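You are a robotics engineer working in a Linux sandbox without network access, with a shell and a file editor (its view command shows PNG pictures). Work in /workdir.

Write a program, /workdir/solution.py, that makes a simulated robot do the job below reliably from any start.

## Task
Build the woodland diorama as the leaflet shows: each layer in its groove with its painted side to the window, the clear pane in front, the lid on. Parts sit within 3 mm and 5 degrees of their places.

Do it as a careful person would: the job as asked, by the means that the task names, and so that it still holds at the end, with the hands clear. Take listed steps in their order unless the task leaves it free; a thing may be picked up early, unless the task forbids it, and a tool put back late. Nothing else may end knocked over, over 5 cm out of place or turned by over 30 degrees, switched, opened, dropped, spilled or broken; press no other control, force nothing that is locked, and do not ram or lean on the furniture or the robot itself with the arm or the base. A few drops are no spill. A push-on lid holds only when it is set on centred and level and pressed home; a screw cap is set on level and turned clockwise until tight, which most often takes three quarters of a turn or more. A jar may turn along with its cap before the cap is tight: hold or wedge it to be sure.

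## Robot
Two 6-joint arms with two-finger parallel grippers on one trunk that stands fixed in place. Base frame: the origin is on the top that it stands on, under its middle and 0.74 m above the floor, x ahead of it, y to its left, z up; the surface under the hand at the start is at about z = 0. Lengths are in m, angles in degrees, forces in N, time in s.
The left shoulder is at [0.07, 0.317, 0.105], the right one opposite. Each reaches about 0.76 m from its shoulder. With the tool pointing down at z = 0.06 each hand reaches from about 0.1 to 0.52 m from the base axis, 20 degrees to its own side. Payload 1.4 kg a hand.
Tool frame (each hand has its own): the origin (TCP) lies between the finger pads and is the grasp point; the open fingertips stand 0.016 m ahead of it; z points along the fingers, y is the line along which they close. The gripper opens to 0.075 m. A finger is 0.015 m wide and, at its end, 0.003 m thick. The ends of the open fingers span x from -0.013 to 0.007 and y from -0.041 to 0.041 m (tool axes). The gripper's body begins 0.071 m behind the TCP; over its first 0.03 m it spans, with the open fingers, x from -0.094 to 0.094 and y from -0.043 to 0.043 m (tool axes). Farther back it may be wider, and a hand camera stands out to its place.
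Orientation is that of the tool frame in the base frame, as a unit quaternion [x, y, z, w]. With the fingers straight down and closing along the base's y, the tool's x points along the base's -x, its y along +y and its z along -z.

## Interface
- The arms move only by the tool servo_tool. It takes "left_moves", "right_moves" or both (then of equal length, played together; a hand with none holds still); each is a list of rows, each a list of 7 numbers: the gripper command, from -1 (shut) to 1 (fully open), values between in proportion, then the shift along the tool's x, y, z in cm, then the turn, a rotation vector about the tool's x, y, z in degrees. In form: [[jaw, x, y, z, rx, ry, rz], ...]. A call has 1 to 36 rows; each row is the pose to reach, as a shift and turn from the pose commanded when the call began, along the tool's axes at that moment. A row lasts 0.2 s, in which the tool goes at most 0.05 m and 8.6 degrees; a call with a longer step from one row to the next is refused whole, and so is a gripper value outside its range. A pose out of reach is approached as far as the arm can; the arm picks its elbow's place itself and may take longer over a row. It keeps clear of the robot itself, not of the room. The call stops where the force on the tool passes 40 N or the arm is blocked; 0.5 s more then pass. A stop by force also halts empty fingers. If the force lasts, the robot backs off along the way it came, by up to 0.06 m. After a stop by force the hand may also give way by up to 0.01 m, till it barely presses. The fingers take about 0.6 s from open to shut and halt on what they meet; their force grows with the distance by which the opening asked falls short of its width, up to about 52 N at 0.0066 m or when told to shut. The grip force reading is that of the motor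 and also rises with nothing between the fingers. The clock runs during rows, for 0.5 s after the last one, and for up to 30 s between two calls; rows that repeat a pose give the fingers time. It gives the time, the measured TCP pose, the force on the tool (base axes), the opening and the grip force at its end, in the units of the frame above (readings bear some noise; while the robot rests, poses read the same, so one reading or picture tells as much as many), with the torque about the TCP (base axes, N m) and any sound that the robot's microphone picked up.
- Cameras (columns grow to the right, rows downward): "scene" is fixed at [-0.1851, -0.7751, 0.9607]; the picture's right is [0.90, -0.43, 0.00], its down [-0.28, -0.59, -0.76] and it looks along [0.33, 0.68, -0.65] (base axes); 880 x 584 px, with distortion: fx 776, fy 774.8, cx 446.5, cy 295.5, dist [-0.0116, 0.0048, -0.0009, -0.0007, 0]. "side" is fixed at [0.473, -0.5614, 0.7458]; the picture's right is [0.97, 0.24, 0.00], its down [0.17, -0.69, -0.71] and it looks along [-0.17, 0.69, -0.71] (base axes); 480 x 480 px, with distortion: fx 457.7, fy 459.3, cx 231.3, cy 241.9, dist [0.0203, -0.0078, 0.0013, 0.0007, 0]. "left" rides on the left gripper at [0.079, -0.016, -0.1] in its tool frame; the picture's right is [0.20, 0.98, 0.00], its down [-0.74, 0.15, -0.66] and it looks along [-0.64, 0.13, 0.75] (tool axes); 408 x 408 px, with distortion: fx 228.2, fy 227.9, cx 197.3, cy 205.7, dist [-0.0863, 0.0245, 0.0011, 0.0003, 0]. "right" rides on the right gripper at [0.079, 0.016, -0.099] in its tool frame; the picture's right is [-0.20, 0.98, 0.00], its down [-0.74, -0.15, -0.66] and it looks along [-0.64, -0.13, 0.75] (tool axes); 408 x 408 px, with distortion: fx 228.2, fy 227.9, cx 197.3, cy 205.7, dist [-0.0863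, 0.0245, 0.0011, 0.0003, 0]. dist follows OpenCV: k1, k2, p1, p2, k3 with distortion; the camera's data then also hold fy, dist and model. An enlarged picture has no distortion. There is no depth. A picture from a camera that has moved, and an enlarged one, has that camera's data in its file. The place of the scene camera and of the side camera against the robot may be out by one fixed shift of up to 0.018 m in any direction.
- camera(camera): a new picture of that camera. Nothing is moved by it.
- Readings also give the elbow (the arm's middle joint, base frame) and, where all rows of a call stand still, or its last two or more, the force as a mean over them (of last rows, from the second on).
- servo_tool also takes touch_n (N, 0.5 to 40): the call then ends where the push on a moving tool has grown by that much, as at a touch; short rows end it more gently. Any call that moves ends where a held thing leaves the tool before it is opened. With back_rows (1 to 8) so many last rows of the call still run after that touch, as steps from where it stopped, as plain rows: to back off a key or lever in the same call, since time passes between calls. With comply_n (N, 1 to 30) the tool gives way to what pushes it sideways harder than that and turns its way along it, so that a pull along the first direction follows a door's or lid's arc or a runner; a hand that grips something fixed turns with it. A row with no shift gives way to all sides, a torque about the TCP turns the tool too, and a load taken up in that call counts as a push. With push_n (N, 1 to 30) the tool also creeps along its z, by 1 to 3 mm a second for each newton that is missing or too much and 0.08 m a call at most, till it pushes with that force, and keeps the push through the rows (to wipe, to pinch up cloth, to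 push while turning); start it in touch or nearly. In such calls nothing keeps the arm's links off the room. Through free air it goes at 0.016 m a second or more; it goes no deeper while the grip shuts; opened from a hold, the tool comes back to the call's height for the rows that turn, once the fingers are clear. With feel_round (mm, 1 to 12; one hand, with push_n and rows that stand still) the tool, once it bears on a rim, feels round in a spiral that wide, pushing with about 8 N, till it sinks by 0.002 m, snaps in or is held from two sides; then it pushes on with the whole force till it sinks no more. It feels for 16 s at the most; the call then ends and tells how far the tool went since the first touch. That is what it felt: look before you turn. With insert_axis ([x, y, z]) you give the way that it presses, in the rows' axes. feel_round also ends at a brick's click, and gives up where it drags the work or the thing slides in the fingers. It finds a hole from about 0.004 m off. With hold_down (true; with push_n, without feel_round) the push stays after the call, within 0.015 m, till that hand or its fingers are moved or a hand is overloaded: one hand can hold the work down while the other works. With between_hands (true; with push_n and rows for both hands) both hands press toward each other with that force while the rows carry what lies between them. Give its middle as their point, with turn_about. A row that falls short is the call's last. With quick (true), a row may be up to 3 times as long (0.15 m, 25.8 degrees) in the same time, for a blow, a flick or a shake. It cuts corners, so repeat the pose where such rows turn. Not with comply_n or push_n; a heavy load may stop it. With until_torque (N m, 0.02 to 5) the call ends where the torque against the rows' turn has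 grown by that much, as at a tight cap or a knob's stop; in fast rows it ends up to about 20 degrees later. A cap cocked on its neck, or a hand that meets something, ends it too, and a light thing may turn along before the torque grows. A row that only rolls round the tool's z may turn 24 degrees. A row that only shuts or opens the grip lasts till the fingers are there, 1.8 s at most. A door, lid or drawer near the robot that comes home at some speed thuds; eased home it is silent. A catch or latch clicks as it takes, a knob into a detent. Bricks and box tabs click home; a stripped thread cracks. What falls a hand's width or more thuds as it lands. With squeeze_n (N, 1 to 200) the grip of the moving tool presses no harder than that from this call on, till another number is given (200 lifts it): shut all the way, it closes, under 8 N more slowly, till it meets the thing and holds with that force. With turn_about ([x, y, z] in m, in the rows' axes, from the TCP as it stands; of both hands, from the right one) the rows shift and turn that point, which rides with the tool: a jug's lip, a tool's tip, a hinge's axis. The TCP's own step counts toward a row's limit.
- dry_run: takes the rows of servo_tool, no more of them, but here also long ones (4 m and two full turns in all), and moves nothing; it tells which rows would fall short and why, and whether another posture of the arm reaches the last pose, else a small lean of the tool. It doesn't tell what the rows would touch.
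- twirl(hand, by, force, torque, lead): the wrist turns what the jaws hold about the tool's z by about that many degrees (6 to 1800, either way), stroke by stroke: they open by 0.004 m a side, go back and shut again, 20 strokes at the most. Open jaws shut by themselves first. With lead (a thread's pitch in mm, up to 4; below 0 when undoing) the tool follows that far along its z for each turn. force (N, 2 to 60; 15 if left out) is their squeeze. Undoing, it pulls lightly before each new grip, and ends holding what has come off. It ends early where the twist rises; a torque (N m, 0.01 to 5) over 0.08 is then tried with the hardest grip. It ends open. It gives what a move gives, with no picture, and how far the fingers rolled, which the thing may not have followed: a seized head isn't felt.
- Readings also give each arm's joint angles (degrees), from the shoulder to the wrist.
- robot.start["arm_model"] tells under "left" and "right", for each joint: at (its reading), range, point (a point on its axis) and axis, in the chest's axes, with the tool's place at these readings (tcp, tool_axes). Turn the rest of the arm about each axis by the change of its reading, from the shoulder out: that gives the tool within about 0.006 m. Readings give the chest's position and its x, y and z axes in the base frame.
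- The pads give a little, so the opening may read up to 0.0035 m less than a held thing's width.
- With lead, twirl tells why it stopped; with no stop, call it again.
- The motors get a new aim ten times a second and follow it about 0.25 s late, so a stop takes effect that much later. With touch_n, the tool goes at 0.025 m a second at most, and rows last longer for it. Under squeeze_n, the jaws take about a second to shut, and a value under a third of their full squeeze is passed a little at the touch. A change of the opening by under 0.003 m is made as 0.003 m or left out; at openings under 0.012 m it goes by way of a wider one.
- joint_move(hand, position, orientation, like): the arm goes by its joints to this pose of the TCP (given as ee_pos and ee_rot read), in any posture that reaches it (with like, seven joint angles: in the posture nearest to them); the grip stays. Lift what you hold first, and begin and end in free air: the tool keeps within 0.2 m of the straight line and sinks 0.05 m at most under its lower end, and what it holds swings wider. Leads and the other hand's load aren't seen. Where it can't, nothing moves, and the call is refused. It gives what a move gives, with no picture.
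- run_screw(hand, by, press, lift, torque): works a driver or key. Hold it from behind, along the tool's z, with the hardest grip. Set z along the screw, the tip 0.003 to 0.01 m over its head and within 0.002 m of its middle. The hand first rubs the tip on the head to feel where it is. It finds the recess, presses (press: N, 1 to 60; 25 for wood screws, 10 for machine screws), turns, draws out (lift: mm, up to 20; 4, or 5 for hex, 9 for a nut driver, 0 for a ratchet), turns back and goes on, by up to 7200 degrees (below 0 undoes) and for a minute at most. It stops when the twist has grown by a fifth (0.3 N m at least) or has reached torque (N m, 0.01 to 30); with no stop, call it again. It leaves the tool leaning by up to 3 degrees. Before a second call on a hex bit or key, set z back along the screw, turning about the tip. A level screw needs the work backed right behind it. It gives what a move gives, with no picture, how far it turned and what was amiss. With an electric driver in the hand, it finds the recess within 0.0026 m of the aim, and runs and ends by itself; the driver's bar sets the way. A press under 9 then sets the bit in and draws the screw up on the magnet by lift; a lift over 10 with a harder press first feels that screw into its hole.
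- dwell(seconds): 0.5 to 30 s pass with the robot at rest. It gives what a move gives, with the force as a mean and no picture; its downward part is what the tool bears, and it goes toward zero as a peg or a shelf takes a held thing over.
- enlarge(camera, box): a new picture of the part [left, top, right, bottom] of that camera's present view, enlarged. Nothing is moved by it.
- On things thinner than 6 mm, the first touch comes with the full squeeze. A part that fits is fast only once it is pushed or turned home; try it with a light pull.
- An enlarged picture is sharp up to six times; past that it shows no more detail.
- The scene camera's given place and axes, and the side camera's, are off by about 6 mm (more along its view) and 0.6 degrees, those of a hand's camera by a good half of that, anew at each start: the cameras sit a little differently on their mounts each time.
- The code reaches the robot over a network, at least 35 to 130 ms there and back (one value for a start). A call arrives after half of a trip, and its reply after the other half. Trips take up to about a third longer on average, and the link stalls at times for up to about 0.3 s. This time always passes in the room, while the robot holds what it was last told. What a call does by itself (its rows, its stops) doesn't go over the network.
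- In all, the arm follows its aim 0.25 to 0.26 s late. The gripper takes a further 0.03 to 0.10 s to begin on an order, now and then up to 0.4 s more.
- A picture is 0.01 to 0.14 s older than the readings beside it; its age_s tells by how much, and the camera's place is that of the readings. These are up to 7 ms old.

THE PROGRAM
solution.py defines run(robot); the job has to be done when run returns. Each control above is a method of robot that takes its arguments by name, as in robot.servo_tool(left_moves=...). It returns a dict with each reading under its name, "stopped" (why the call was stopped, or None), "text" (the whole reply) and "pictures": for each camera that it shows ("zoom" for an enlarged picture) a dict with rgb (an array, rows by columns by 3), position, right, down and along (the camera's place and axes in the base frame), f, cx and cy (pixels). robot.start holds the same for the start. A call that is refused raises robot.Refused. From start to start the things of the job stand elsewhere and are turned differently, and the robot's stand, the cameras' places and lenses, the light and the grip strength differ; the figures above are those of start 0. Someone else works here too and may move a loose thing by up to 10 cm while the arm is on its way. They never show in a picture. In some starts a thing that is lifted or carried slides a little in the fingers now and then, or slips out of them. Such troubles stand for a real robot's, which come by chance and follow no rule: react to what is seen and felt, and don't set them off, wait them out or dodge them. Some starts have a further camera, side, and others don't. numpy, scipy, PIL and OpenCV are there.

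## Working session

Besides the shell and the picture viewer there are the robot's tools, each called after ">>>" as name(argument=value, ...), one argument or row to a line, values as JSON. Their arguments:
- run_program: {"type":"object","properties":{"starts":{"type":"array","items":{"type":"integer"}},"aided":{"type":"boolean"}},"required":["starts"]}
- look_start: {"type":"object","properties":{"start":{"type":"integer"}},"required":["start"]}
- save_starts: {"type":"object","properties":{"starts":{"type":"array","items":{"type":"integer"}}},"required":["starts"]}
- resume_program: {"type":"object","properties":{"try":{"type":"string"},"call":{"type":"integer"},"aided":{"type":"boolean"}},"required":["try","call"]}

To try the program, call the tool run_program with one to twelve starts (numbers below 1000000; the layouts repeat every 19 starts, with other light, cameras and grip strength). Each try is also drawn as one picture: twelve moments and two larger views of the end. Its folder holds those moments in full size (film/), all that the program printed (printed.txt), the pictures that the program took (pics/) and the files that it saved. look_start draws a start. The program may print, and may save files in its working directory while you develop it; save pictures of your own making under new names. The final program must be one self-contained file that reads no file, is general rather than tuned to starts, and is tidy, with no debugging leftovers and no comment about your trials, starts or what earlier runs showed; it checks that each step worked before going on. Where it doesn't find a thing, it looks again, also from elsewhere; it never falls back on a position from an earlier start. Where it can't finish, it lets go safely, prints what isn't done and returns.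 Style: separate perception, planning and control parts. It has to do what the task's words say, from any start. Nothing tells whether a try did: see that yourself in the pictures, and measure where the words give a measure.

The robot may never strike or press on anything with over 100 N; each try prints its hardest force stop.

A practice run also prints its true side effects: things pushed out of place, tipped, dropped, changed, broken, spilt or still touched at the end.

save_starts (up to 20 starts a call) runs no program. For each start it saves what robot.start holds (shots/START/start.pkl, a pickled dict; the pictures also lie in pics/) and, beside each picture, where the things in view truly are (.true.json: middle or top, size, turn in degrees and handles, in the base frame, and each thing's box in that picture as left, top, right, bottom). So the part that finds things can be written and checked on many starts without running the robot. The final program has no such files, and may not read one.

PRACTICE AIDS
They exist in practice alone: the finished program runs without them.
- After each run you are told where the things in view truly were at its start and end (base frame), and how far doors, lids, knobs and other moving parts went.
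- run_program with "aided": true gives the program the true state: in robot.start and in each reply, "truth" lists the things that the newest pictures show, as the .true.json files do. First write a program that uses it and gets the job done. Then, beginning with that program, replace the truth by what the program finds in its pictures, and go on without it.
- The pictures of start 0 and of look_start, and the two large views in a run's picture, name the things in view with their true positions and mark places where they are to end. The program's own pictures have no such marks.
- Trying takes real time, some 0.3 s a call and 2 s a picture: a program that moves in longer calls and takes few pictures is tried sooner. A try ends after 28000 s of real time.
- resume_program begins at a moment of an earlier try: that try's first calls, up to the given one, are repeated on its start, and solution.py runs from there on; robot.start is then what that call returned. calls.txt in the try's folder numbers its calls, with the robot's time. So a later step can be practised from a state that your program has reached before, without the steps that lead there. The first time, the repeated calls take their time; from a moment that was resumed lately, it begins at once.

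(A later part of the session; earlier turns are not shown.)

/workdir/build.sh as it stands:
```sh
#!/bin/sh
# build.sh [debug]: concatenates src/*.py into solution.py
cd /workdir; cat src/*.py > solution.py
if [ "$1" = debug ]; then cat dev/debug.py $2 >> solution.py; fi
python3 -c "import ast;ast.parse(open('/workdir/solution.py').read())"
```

```bash
cd /workdir && cat src/k_*.py src/l_*.py; cat dev/debug.py
```

```text
# ======================================================================
# Control: handling the parts
# ======================================================================

MOST_STRAIN, LIGHT_SQUEEZE, EDGE_PRESS, FACE_PINCH = 0.011, 15, 0.007, 0.005


class Hands:
    def __init__(self, world, scout, arms):
        self.world, self.scout, self.arms = world, scout, arms

    def close_on(self, hand, name):
        """Shut the fingers on a part, and make sure that it is between them."""
        world = self.world
        before = world.relative(name, hand)
        self.arms.open_to(hand, 0.0)
        if self.arms.empty(hand) or not -0.003 < handling_of(name).width - self.arms.width(hand) < 0.0037:
            raise Trouble(f"the fingers missed the {name}")
        if name == "lid":
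            knob = apply(before, (0, 0, KNOB_MIDDLE))
            world.put(name, hand, shift(y=-knob[1]) @ before, spread(2, 3))
        else:
            normal = before[:3, 1]
            flat = twist_to_pose(np.r_[0, 0, 0, np.cross(normal, (0, np.sign(normal[1]), 0))]) @ before
            world.put(name, hand, shift(y=-flat[1, 3]) @ flat, spread((2, 0.3, 2), (0.3, 1, 0.4)))

    def back_off(self, hand, name):
        """Let go and withdraw. A finger that reaches through a layer's window has little room."""
        arms, wide = self.arms, handling_of(name).wide
        arms.open_to(hand, arms.width(hand) + 0.016 if FACE_PINCH < arms.width(hand) < 0.033 else wide)
        arms.glide(hand, [self.world.pose(hand) @ shift(z=-BACK_OFF)], CAREFUL)

    def pick(self, name):
        """Take a part that stands upright. If that fails, the part is left there and the hand withdraws."""
        world, scout, arms, handling = self.world, self.scout, self.arms, handling_of(name)
        hand, tool = choose_grip(world, name)
        stand, free = world.things[name], len(handling.lifting) - 1
        group = [stand.parent, name] if stand.parent else [name]
        track = lifting_track(world, hand, name, tool)
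        scout.post_watcher(hand, name, tool, solve_joints(hand, track[[0, -1]]))
        arms.open_to(hand, handling.wide)
        arms.travel(hand, solve_joints(hand, track[free]))
        world.doubt(group[0], NUDGED)
        scout.confirm(group, hand)
        track = lifting_track(world, hand, name, tool)
        try:
            arms.glide(hand, track[free::-1], CAREFUL)
            scout.confirm(group, hand)
            track = lifting_track(world, hand, name, tool)
            arms.settle(hand, track[0])
            self.close_on(hand, name)
            arms.glide(hand, track[1:4], GENTLE)
            if arms.strain(hand) > MOST_STRAIN:
                arms.glide(hand, track[2::-1], GENTLE)
                raise Trouble(f"the {name} sticks in its stand")
        except Trouble:
            arms.open_to(hand, handling.wide)
            if world.holder(name):
                world.put(name, *stand, IN_SLOT)
            arms.glide(hand, track[3:free + 1], CAREFUL)
            raise
        arms.glide(hand, track[4:], CAREFUL)

    def pick_up(self, name, rescue):
        """Take a fallen layer in whatever way the fingers can get at it."""
        world, scout, arms = self.world, self.scout, self.arms
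        hand, way = rescue.hand, world.pose(name) @ rescue.way
        arms.travel(OTHER[hand], viewpoint(world, OTHER[hand], world.outline(name), lambda ways: ways[:, 2],
                                           solve_joints(hand, way[[0, -1]])))
        arms.open_to(hand, rescue.opening)
        arms.travel(hand, solve_joints(hand, way[0]))
        world.doubt(name, NUDGED)
        scout.confirm([name], hand, 2)
        try:
            arms.glide(hand, world.pose(name) @ rescue.way[:2], CAREFUL)
            scout.confirm([name], hand, 2)
            way = world.pose(name) @ rescue.way
            arms.settle(hand, way[1])
            arms.glide(hand, shift(z=-rescue.press) @ way[2:], GENTLE)
            if not rescue.press:
                arms.settle(hand, way[-1])
            arms.open_to(hand, 0.0, LIGHT_SQUEEZE)
            if arms.empty(hand):
                raise Trouble(f"the fingers missed the {name}")
        except Trouble:
            arms.open_to(hand, rescue.opening)
            arms.glide(hand, way[2::-1], CAREFUL)
            raise
        world.put(name, hand, inverse(rescue.held), 3 * ROUGHLY)
        arms.glide(hand, [pose(rescue.lift) @ way[-1]], GENTLE)
        if arms.empty(hand):
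            raise Trouble(f"the {name} did not come along")
        if arms.width(hand) < FACE_PINCH:
            arms.open_to(hand, 0.0)
        scout.find_in_fingers(name, hand)

    def hoist(self, name, hoist):
        """Lift a lying layer between the fingertips of both hands. The soft arms keep up the pressure."""
        world, scout, arms = self.world, self.scout, self.arms
        frame = inverse(world.pose(name)) @ hoist.track[0]
        apart = {hand: shift(x=SIDE[hand] * STAND_OFF) @ hoist.tools[hand] for hand in HANDS}
        for hand in HANDS:
            arms.open_to(hand, 0.0)
            arms.park(hand)
        for hand in HANDS:
            arms.travel(hand, solve_joints(hand, shift(z=BACK_OFF) @ hoist.track[0] @ apart[hand]))
        world.doubt(name, NUDGED)
        scout.confirm([name], "left", 2)
        for hand in HANDS:
            arms.glide(hand, shift(z=[BACK_OFF, STAND_OFF]) @ world.pose(name) @ frame @ apart[hand], CAREFUL)
        scout.confirm([name], "left", 2)
        start, *carrying, end = world.pose(name) @ frame, *hoist.track[1:]
        paths = {}
        for hand in HANDS:
            arms.settle(hand, shift(z=STAND_OFF) @ start @ apart[hand])
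            low, pressed = shift(z=-GRAZING) @ start, shift(x=-SIDE[hand] * EDGE_PRESS) @ hoist.tools[hand]
            paths[hand] = solve_joints(hand, subdivided(
                [world.pose(hand), low @ apart[hand], *(np.array([low, *carrying, end]) @ pressed),
                 end @ apart[hand], carrying[-1] @ apart[hand]], 8))
        world.put(name, None, end @ inverse(frame), ROUGHLY)
        arms.follow(paths, GENTLE)

    def hand_over(self, name):
        """Pass a layer to the other hand, in the air between the arms."""
        world, scout, arms, giver = self.world, self.scout, self.arms, self.world.holder(name)
        taker = OTHER[giver]
        place, tool = plan_handover(world, giver, name)
        arms.open_to(taker, LAYER_HANDLING.wide)
        arms.park(taker)
        arms.travel(giver, solve_joints(giver, place @ world.relative(giver, name)))
        arms.travel(taker, solve_joints(taker, place @ tool @ shift(z=-BACK_OFF)))
        scout.watch(name, giver, wanted=3)
        try:
            arms.glide(taker, world.pose(name) @ tool @ shift(z=[-BACK_OFF, 0]), CAREFUL)
            scout.watch(name, giver)
            arms.settle(taker, world.pose(name) @ tool)
            self.close_on(taker, name)
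        finally:
            self.back_off(OTHER[world.holder(name)], name)
        arms.park(giver)

    def way_in(self, hand, name):
        track = seating_track(self.world, hand, name, self.world.relative(hand, name))
        if track is None:
            raise NoWay(f"this grip does not take the {name} to its place")
        return track

    def seat(self, name):
        """Lower a held part into its place under the cameras, and let go."""
        world, scout, arms, handling = self.world, self.scout, self.arms, handling_of(name)
        hand = world.holder(name)
        scout.post_watcher(hand, name, world.relative(hand, name))
        arms.travel(hand, solve_joints(hand, self.way_in(hand, name)[-1]))
        scout.post_watcher(hand, name, world.relative(hand, name))
        world.doubt("case", NUDGED)
        scout.watch(name, OTHER[hand], ["case"])
        track = self.way_in(hand, name)
        arms.glide(hand, track[:-4:-1], GENTLE)
        try:
            scout.watch(name, OTHER[hand], ["case"])
            track = self.way_in(hand, name)
            arms.settle(hand, track[-3], apply(world.relative(name, hand), MODELS[name].feet))
            arms.glide(hand, track[-4:-6:-1], GENTLE)
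            scout.watch(name, OTHER[hand], ["case"])
            if (np.abs(world.off_seat(name)) > (0.004, 0.003, handling.seating[-4][0] - 0.003)).any():
                raise Trouble(f"the {name} caught on the rim")
            track = self.way_in(hand, name)
        except Trouble:
            arms.glide(hand, track[-3:], CAREFUL)
            raise
        arms.glide(hand, track[-6::-1], GENTLE)
        arms.open_to(hand, handling.narrow)
        world.put(name, "case", SEATS[name], LET_GO)
        arms.glide(hand, track[1:3], CAREFUL)

    def set_down(self, name):
        """Lay a held part on a free bit of the table."""
        world, arms, hand = self.world, self.arms, self.world.holder(name)
        tool = resting_place(world, hand, name) @ world.relative(hand, name)
        arms.park(OTHER[hand])
        arms.travel(hand, solve_joints(hand, shift(z=BACK_OFF) @ tool))
        arms.glide(hand, [tool], GENTLE)
        world.put(name, None, world.pose(name), ROUGHLY)
        self.back_off(hand, name)


# ======================================================================
# Control: the job, step by step
# ======================================================================

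ATTEMPTS, MOST_REGRIPS = 12, 4


class Job:
    def __init__(self, robot):
        self.world = World(robot.start)
        self.eyes, self.arms = Eyes(robot, self.world), Arms(robot, self.world)
        self.scout = Scout(self.world, self.eyes, self.arms)
        self.hands = Hands(self.world, self.scout, self.arms)
        self.done = []

    def check_seated(self, name):
        watcher = max(HANDS, key=lambda hand: self.eyes.marks_in_view(hand, name))
        self.scout.confirm(["case", name], watcher, 2)
        if self.world.off_seat(name)[:, 2].max() > 0.0028:
            raise Trouble(f"the {name} is not home")
        self.world.put(name, "case", SEATS[name], SEATED)

    def take_stock(self, name):
        """After some trouble, find out anew where things are."""
        world, scout, hand = self.world, self.scout, self.world.holder(name)
        if hand and self.arms.empty(hand):
            world.put(name, None, shift(z=-0.03) @ world.pose(name), ROUGHLY)
        parent = world.things[name].parent
        if parent in HANDS:
            scout.locate("case")
            world.doubt_grip(name)
            if not self.eyes.look([name], scout.cameras(hand), 2)[0]:
                scout.find_in_fingers(name, hand)
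            return
        if parent in SLOTS:
            scout.locate(parent)
            scout.locate("case")
            near = hands_by_nearness(world.middle(name))[0]
            scout.point_camera(near, name, 0.5)
            if self.eyes.look([parent, name], scout.cameras(near))[1]:
                return
        scout.find_fallen(name)
        if np.abs(world.off_seat(name)).max() < 0.004 and gap(world.relative(name, "case"), SEATS[name])[1] < 4:
            world.put(name, "case", SEATS[name], LET_GO)

    def retrieve(self, name):
        """Pick a fallen layer up, or else bring it to where that can be done."""
        try:
            rescue = plan_rescue(self.world, name)
        except NoWay:
            hoist = plan_hoist(self.world, name, grounded(self.world, name))
            if hoist is None:
                raise
            self.hands.hoist(name, hoist)
            self.scout.find_fallen(name)
        else:
            self.hands.pick_up(name, rescue)

    def install(self, name):
        """Take a part from wherever it is now to its seat."""
        world, hands = self.world, self.hands
        for _ in range(MOST_REGRIPS + 2):
            parent = world.things[name].parent
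            if parent == "case":
                return self.check_seated(name)
            if parent not in HANDS:
                step = hands.pick if parent or name == "lid" else self.retrieve
            elif seating_track(world, parent, name, world.relative(parent, name)) is None:
                step = hands.set_down if name == "lid" else hands.hand_over
            else:
                step = hands.seat
            step(name)
        raise Trouble(f"no grip has taken the {name} to its place")

    def build(self):
        self.scout.survey()
        for name in SEATS:
            for attempt in range(ATTEMPTS):
                try:
                    if attempt:
                        self.take_stock(name)
                    self.install(name)
                    self.done.append(name)
                    break
                except Trouble as trouble:
                    print(f"Setback: {trouble}.")
            else:
                raise Hopeless(f"the {name} could not be put in place")

    def finish(self):
        """Lay down whatever is still held, and take the hands clear."""
        for name in filter(self.world.holder, list(self.world.things)):
            with suppress(Trouble):
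                self.hands.set_down(name)
        for hand in HANDS:
            with suppress(Trouble):
                self.arms.park(hand)


def run(robot):
    job = Job(robot)
    try:
        job.build()
    except (Trouble, Hopeless) as reason:
        print(f"Gave up: {reason}. Not in place: " + ", ".join(name for name in SEATS if name not in job.done) + ".")
    job.finish()


# ---- debug harness (development only)
import pickle, time, traceback, builtins
np.set_printoptions(precision=1, suppress=True, linewidth=200)
_LOG=[]; _T0=time.time(); _J={'notes':[]}; _F=open('debug.txt','w')
def print(*a):
    builtins.print(*a,file=_F,flush=True)
    if str(a[0]).startswith(('Setback','Not done','Gave')): _J['notes'].append(str(a[0]).replace('Setback: ','').replace('the ','')[:60])
def _tw(m): return np.round(pose_to_twist(m)*[1000,1000,1000,57.3,57.3,57.3],1)+0.0
def _wrap(cls,name,after=None,before=None):
    f=getattr(cls,name,None)
    if f is None: return
    def g(self,*a,**k):
        if before: before(self,*a,**k)
        r=f(self,*a,**k)
        if after: after(self,r,*a,**k)
        return r
    setattr(cls,name,g)
_views={}
def _fit(w,f,view,name,*a,**k):
    if not hasattr(view,'_d'): view._d=dict(camera=view.camera,cast=view.cast,jpg=cv2.imencode('.jpg',view.rgb,[1,92,cv2.IMWRITE_JPEG_SAMPLING_FACTOR,cv2.IMWRITE_JPEG_SAMPLING_FACTOR_444])[1],pose=view.pose,focal=view.focal,centre=view.centre,dist=view.dist)
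    st=RANDOM.bit_generator.state
    c=w.sight(view,name).colour_match(f.pose) if f.count else []
    RANDOM.bit_generator.state=st
    print(f'    fit#{len(_LOG)} {view.camera} {name} {f.score:.2f} n{f.count} c{np.mean(c) if len(c) else -1:.2f}/{len(c)}',_tw(inverse(w.in_camera(view.camera,name)())@f.pose))
    _LOG.append(dict(view=view._d,name=name,fit=tuple(f),world=_snap(w),call=_J['n']))
def _snap(w): return dict(mean=w.mean.copy(),cov=w.cov.astype(np.float32),places=dict(w.places),things={k:tuple(v) for k,v in w.things.items()},missing=set(w.missing),motors=dict(w.motors),opening=dict(w.opening),mounts=w.mounts)
_wrap(World,'fit',_fit)
_wrap(Job,'__init__',lambda j,r,*a:_J.update(j=j))
_ALL=[c for c in list(globals().values()) if isinstance(c,type) and c.__name__ in('Job','Scout','Hands','Builder')]
for _c in _ALL:
  for _n in ('survey','pick','seat','hand_over','take_stock','press_home','locate','set_down','stand_up','check_seated','find_fallen','find_in_fingers','search_site','pick_up','finish'):
    _wrap(_c,_n,before=lambda j,*a,_n=_n,**k:print(f'{_n} {[x for x in a if isinstance(x,str)]} t={j.arms.readings["time_s"]} real={time.time()-_T0:.0f} call={_J["n"]}'))
  _wrap(_c,'watch',lambda j,r,name,*a,**k:print('  off seat',_tw(inverse(SEATS[name])@j.world.relative(name,'case')),'in hand',_tw(twist_to_pose(j.world.value(name)))))
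  def _grip(j,r,hand,name):
    t=j.world.relative(hand,name); print('  grip',hand,'pinch',apply(t,[0,0,PINCH])*1000,'z',t[:3,2].round(2).tolist(),'w',j.arms.readings[hand+'_width'],j.arms.readings[hand+'_grasp_force'])
  _wrap(_c,'close_on',_grip)
  _wrap(_c,'check_seated',lambda j,r,name:(print('  SEATED',name,_tw(inverse(SEATS[name])@j.world.relative(name,'case')))))
  _wrap(_c,'survey',lambda j,r:[print('  ',n,t.parent,_tw(j.world.relative(n,t.parent))) for n,t in j.world.things.items()])
_fp=find_part; _FINDS=[]
def _vd(view): return dict(camera=view.camera,cast=view.cast,jpg=cv2.imencode('.png',view.rgb)[1],pose=view.pose,focal=view.focal,centre=view.centre,dist=view.dist)
def find_part(name,G,prior):
    r=_fp(name,G,prior); print(f'  FIND#{len(_FINDS)}',name,type(prior).__name__,len(G),f'score {r[1]:.2f} middle',apply(r[0],FALLEN_MODELS[name].middle)*1000,'y',r[0][:3,1].round(2).tolist(),'z',r[0][:3,2].round(2).tolist(),*([_tw(inverse(prior.last)@r[0])] if hasattr(prior,'last') else []))
    _FINDS.append(dict(name=name,found=r,site=prior.site,last=getattr(prior,'last',None),glimpses=[(_vd(v),_snap(x)) for v,x in G])); pickle.dump(_FINDS,open('finds.pkl','wb')); return r
_pr=plan_rescue
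def plan_rescue(w,n,*a):
    r=_pr(w,n,*a); print('  RESCUE',f'{r.cost:.1f} {r.hand} open{r.opening} tip{np.round(apply(r.held,(0,0,FINGERTIP))*1000).astype(int)} pitch{gap(r.way[-1],r.held)[1]:.0f} p{r.press*1000:.0f} lift{np.round(r.lift*100).astype(int)}'); return r
_wrap(Arms,'settle',lambda s,r,*a,**k:print(f'  settled {r*1000:.1f} in',_J['n']-_J['s']),lambda *a,**k:_J.update(s=_J['n']))
class _Spy:
    def __init__(s,r): s._r=r; _J['n']=0; _J['calls']=[]
    def __getattr__(s,n):
        f=getattr(s._r,n)
        if n in('start','Refused'): return f
        def g(**k):
            z=f(**k); _J['n']+=1
            for h in [h for h in HANDS if h+'_moves' in k]:
                a=_J['j'].arms; row=np.array(k[h+'_moves'][-1]); aim=a.aim[h]@twist_to_pose(np.r_[row[1:4]/100,np.radians(row[4:])])
                print(f'      call{_J["n"]} {h} rows{len(k[h+"_moves"])} lag',solve_joints(h,aim)-solve_joints(h,read_pose(z,h)),f'strain {gap(aim,read_pose(z,h))[0]*1000:.1f}','F',z[h+'_ft_force'],'w',z[h+'_width'],z['stopped'] or '')
                extra=[l for l in z['text'].split('\n') if not l.startswith(('left_','right_','chest','time_s','truth')) and l.strip() and 'joints allow' not in l]
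                if extra: print('      TEXT',' / '.join(extra)[:400])
                _J['calls'].append((k,aim,{a:b for a,b in z.items() if a not in('pictures','text')},_J['n']))
            if z.get('truth') and z.get('pictures'): _J.setdefault('truth',[]).append((_J['n'],z['truth']))
            return z
        return g
_run=run
def _revive(robot,name):
    """A Job in the state in which an earlier try ended."""
    import glob
    L=pickle.load(open(glob.glob(f'/workdir/runs/{name}/log.pkl')[0],'rb')); now=robot.start
    robot.start=L['start']; j=Job(robot); w=j.world; s=L['end']; _J['start']=L['start']
    w.mean=s['mean'].copy(); w.cov=s['cov'].astype(float); w.places=dict(s['places']); w.things={k:Thing(*v) for k,v in s['things'].items()}; w.motors=dict(s['motors']); w.opening=dict(s['opening']); w.missing=set(s['missing'])
    a=j.arms
    if 'arms' in L: a.aim,a.jaw=L['arms']
    else:
        for k,_,z,n in L['calls']:
            h='left' if 'left_moves' in k else 'right'; row=np.array(k[h+'_moves'][-1]); a.aim[h]=a.aim[h]@twist_to_pose(np.r_[row[1:4]/100,np.radians(row[4:])]); a.jaw[h]=row[0]
            if z['stopped']: a.aim={h:read_pose(z,h) for h in HANDS}
    a.readings=now if 'left_ee_pos' in now else L['calls'][-1][2]; w.note_readings(a.readings)
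    j.done=[n for n in SEATS if w.things.get(n) and w.things[n].parent=='case']
    return j
def run(robot):
    try: _run(_Spy(robot))
    except Exception as e: print(traceback.format_exc()[-900:]); _J['notes'].append('EXC '+repr(e)[:100])
    w=_J['j'].world
    for h in HANDS: print(h,*[f'{k} {np.round(w.value((h,k)),2).tolist()}' for k in ('offset','sag','slack')],_tw(twist_to_pose(w.value((h,'mount')))))
    pickle.dump(dict(log=_LOG,calls=_J['calls'],truth=_J.get('truth'),end=_snap(w),arms=(_J['j'].arms.aim,_J['j'].arms.jaw),start=_J.get('start') or dict(robot.start)),open('log.pkl','wb'))
    builtins.print(f'done={len(_J["j"].done)} real={time.time()-_T0:.0f} cpu={time.process_time():.0f} calls={_J["n"]}',' | '.join(_J['notes'])[-500:])
```

```bash
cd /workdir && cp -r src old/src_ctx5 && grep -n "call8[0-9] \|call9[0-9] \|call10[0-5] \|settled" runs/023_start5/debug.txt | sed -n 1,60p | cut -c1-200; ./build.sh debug
```

```text
61:  settled 1.2 in 2
64:  settled 1.4 in 1
126:  settled 0.3 in 1
132:  settled 2.7 in 4
183:      call85 left rows2 lag [-0.3  0.1 -0.1 -0.4 -0.4 -0.5] strain 2.6 F [0.2, 0.4, 0.4] w 0.0 
184:      call86 left rows19 lag [-0.2 -0.2  0.1 -0.1  0.6  0.4] strain 1.2 F [0.6, -0.5, 0.4] w 0.0 
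185:      call87 right rows2 lag [ 0.2  0.4 -0.6  0.   0.2  0.7] strain 3.7 F [-0.1, 0.1, -0.7] w 0.0 
186:      call88 right rows16 lag [ 0.2 -0.1 -0.   0.6  0.2 -0.2] strain 3.0 F [0.1, 0.1, 0.1] w 0.0 
187:      call89 left rows16 lag [-0.2  0.7 -0.4  0.  -0.  -0.4] strain 3.1 F [0.4, -0.3, -0.4] w 0.0 
188:      call90 right rows28 lag [-0.1  0.2 -0.1 -0.4 -0.4 -0.3] strain 2.2 F [-0.7, -1.9, -0.4] w 0.0 
191:      call93 left rows7 lag [-0.1  0.6 -0.2 -0.3 -0.1 -0.3] strain 3.3 F [0.0, 0.5, 0.0] w 0.0 
192:      call94 right rows7 lag [ 0.   0.   0.1 -0.3  0.2 -0.3] strain 1.1 F [-0.6, -0.8, 0.4] w 0.0 
195:      call97 left rows3 lag [-0.1  0.2 -0.1 -0.3 -0.2 -0.5] strain 2.5 F [-1.6, 2.0, -0.1] w 0.0 
196:      call98 left rows3 lag [-0.1 -0.   0.  -0.4 -0.4 -0.4] strain 2.3 F [0.9, -1.4, 0.9] w 0.0 
197:      call99 left rows3 lag [ 0.  -0.1 -0.  -0.2 -0.4 -0.3] strain 1.9 F [-0.8, 1.1, -0.6] w 0.0 
198:  settled 1.4 in 3
199:  settled 0.5 in 0
200:      call100 left rows36 lag [ 0.1  0.1 -0.5  0.6 -0.4  0.1] strain 1.9 F [-0.1, 1.1, -1.7] w 0.0 
201:      call100 right rows36 lag [ 0.4  0.3 -0.   0.7 -1.   0.8] strain 2.3 F [1.3, -0.6, -0.9] w 0.0 
202:      call101 left rows36 lag [ 0.3  0.3 -0.1 -0.6 -0.1  0.5] strain 3.7 F [0.6, -2.1, 0.3] w 0.0 
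203:      call101 right rows36 lag [-0.1  0.3  0.3 -1.  -0.5 -0.4] strain 3.8 F [-0.4, -0.1, 1.3] w 0.0 
204:      call102 left rows16 lag [ 0.1  0.4 -0.5  0.5  0.4  0.2] strain 1.8 F [0.0, 0.4, -1.0] w 0.0 
205:      call102 right rows16 lag [ 0.2  0.  -0.3  0.6 -0.5  0.3] strain 2.3 F [0.6, -1.2, -0.7] w 0.0 
207:      call103 left rows13 lag [-0.2 -0.  -0.3 -0.6  0.7 -0.3] strain 4.2 F [0.3, -1.0, -0.8] w 0.0 
208:      call104 left rows2 lag [-0.2 -0.1 -0.3 -0.6  0.7 -0.3] strain 4.1 F [0.3, 0.0, -1.2] w 0.0 
209:      call105 right rows29 lag [-0.1 -0.  -0.4 -0.   0.6  0.2] strain 2.6 F [-0.1, 0.7, 0.4] w 0.0 
265:  settled 0.9 in 0
267:  settled 0.9 in 1
333:  settled 1.1 in 1
334:  settled 0.7 in 0
400:  settled 1.3 in 1
402:  settled 1.2 in 1
```

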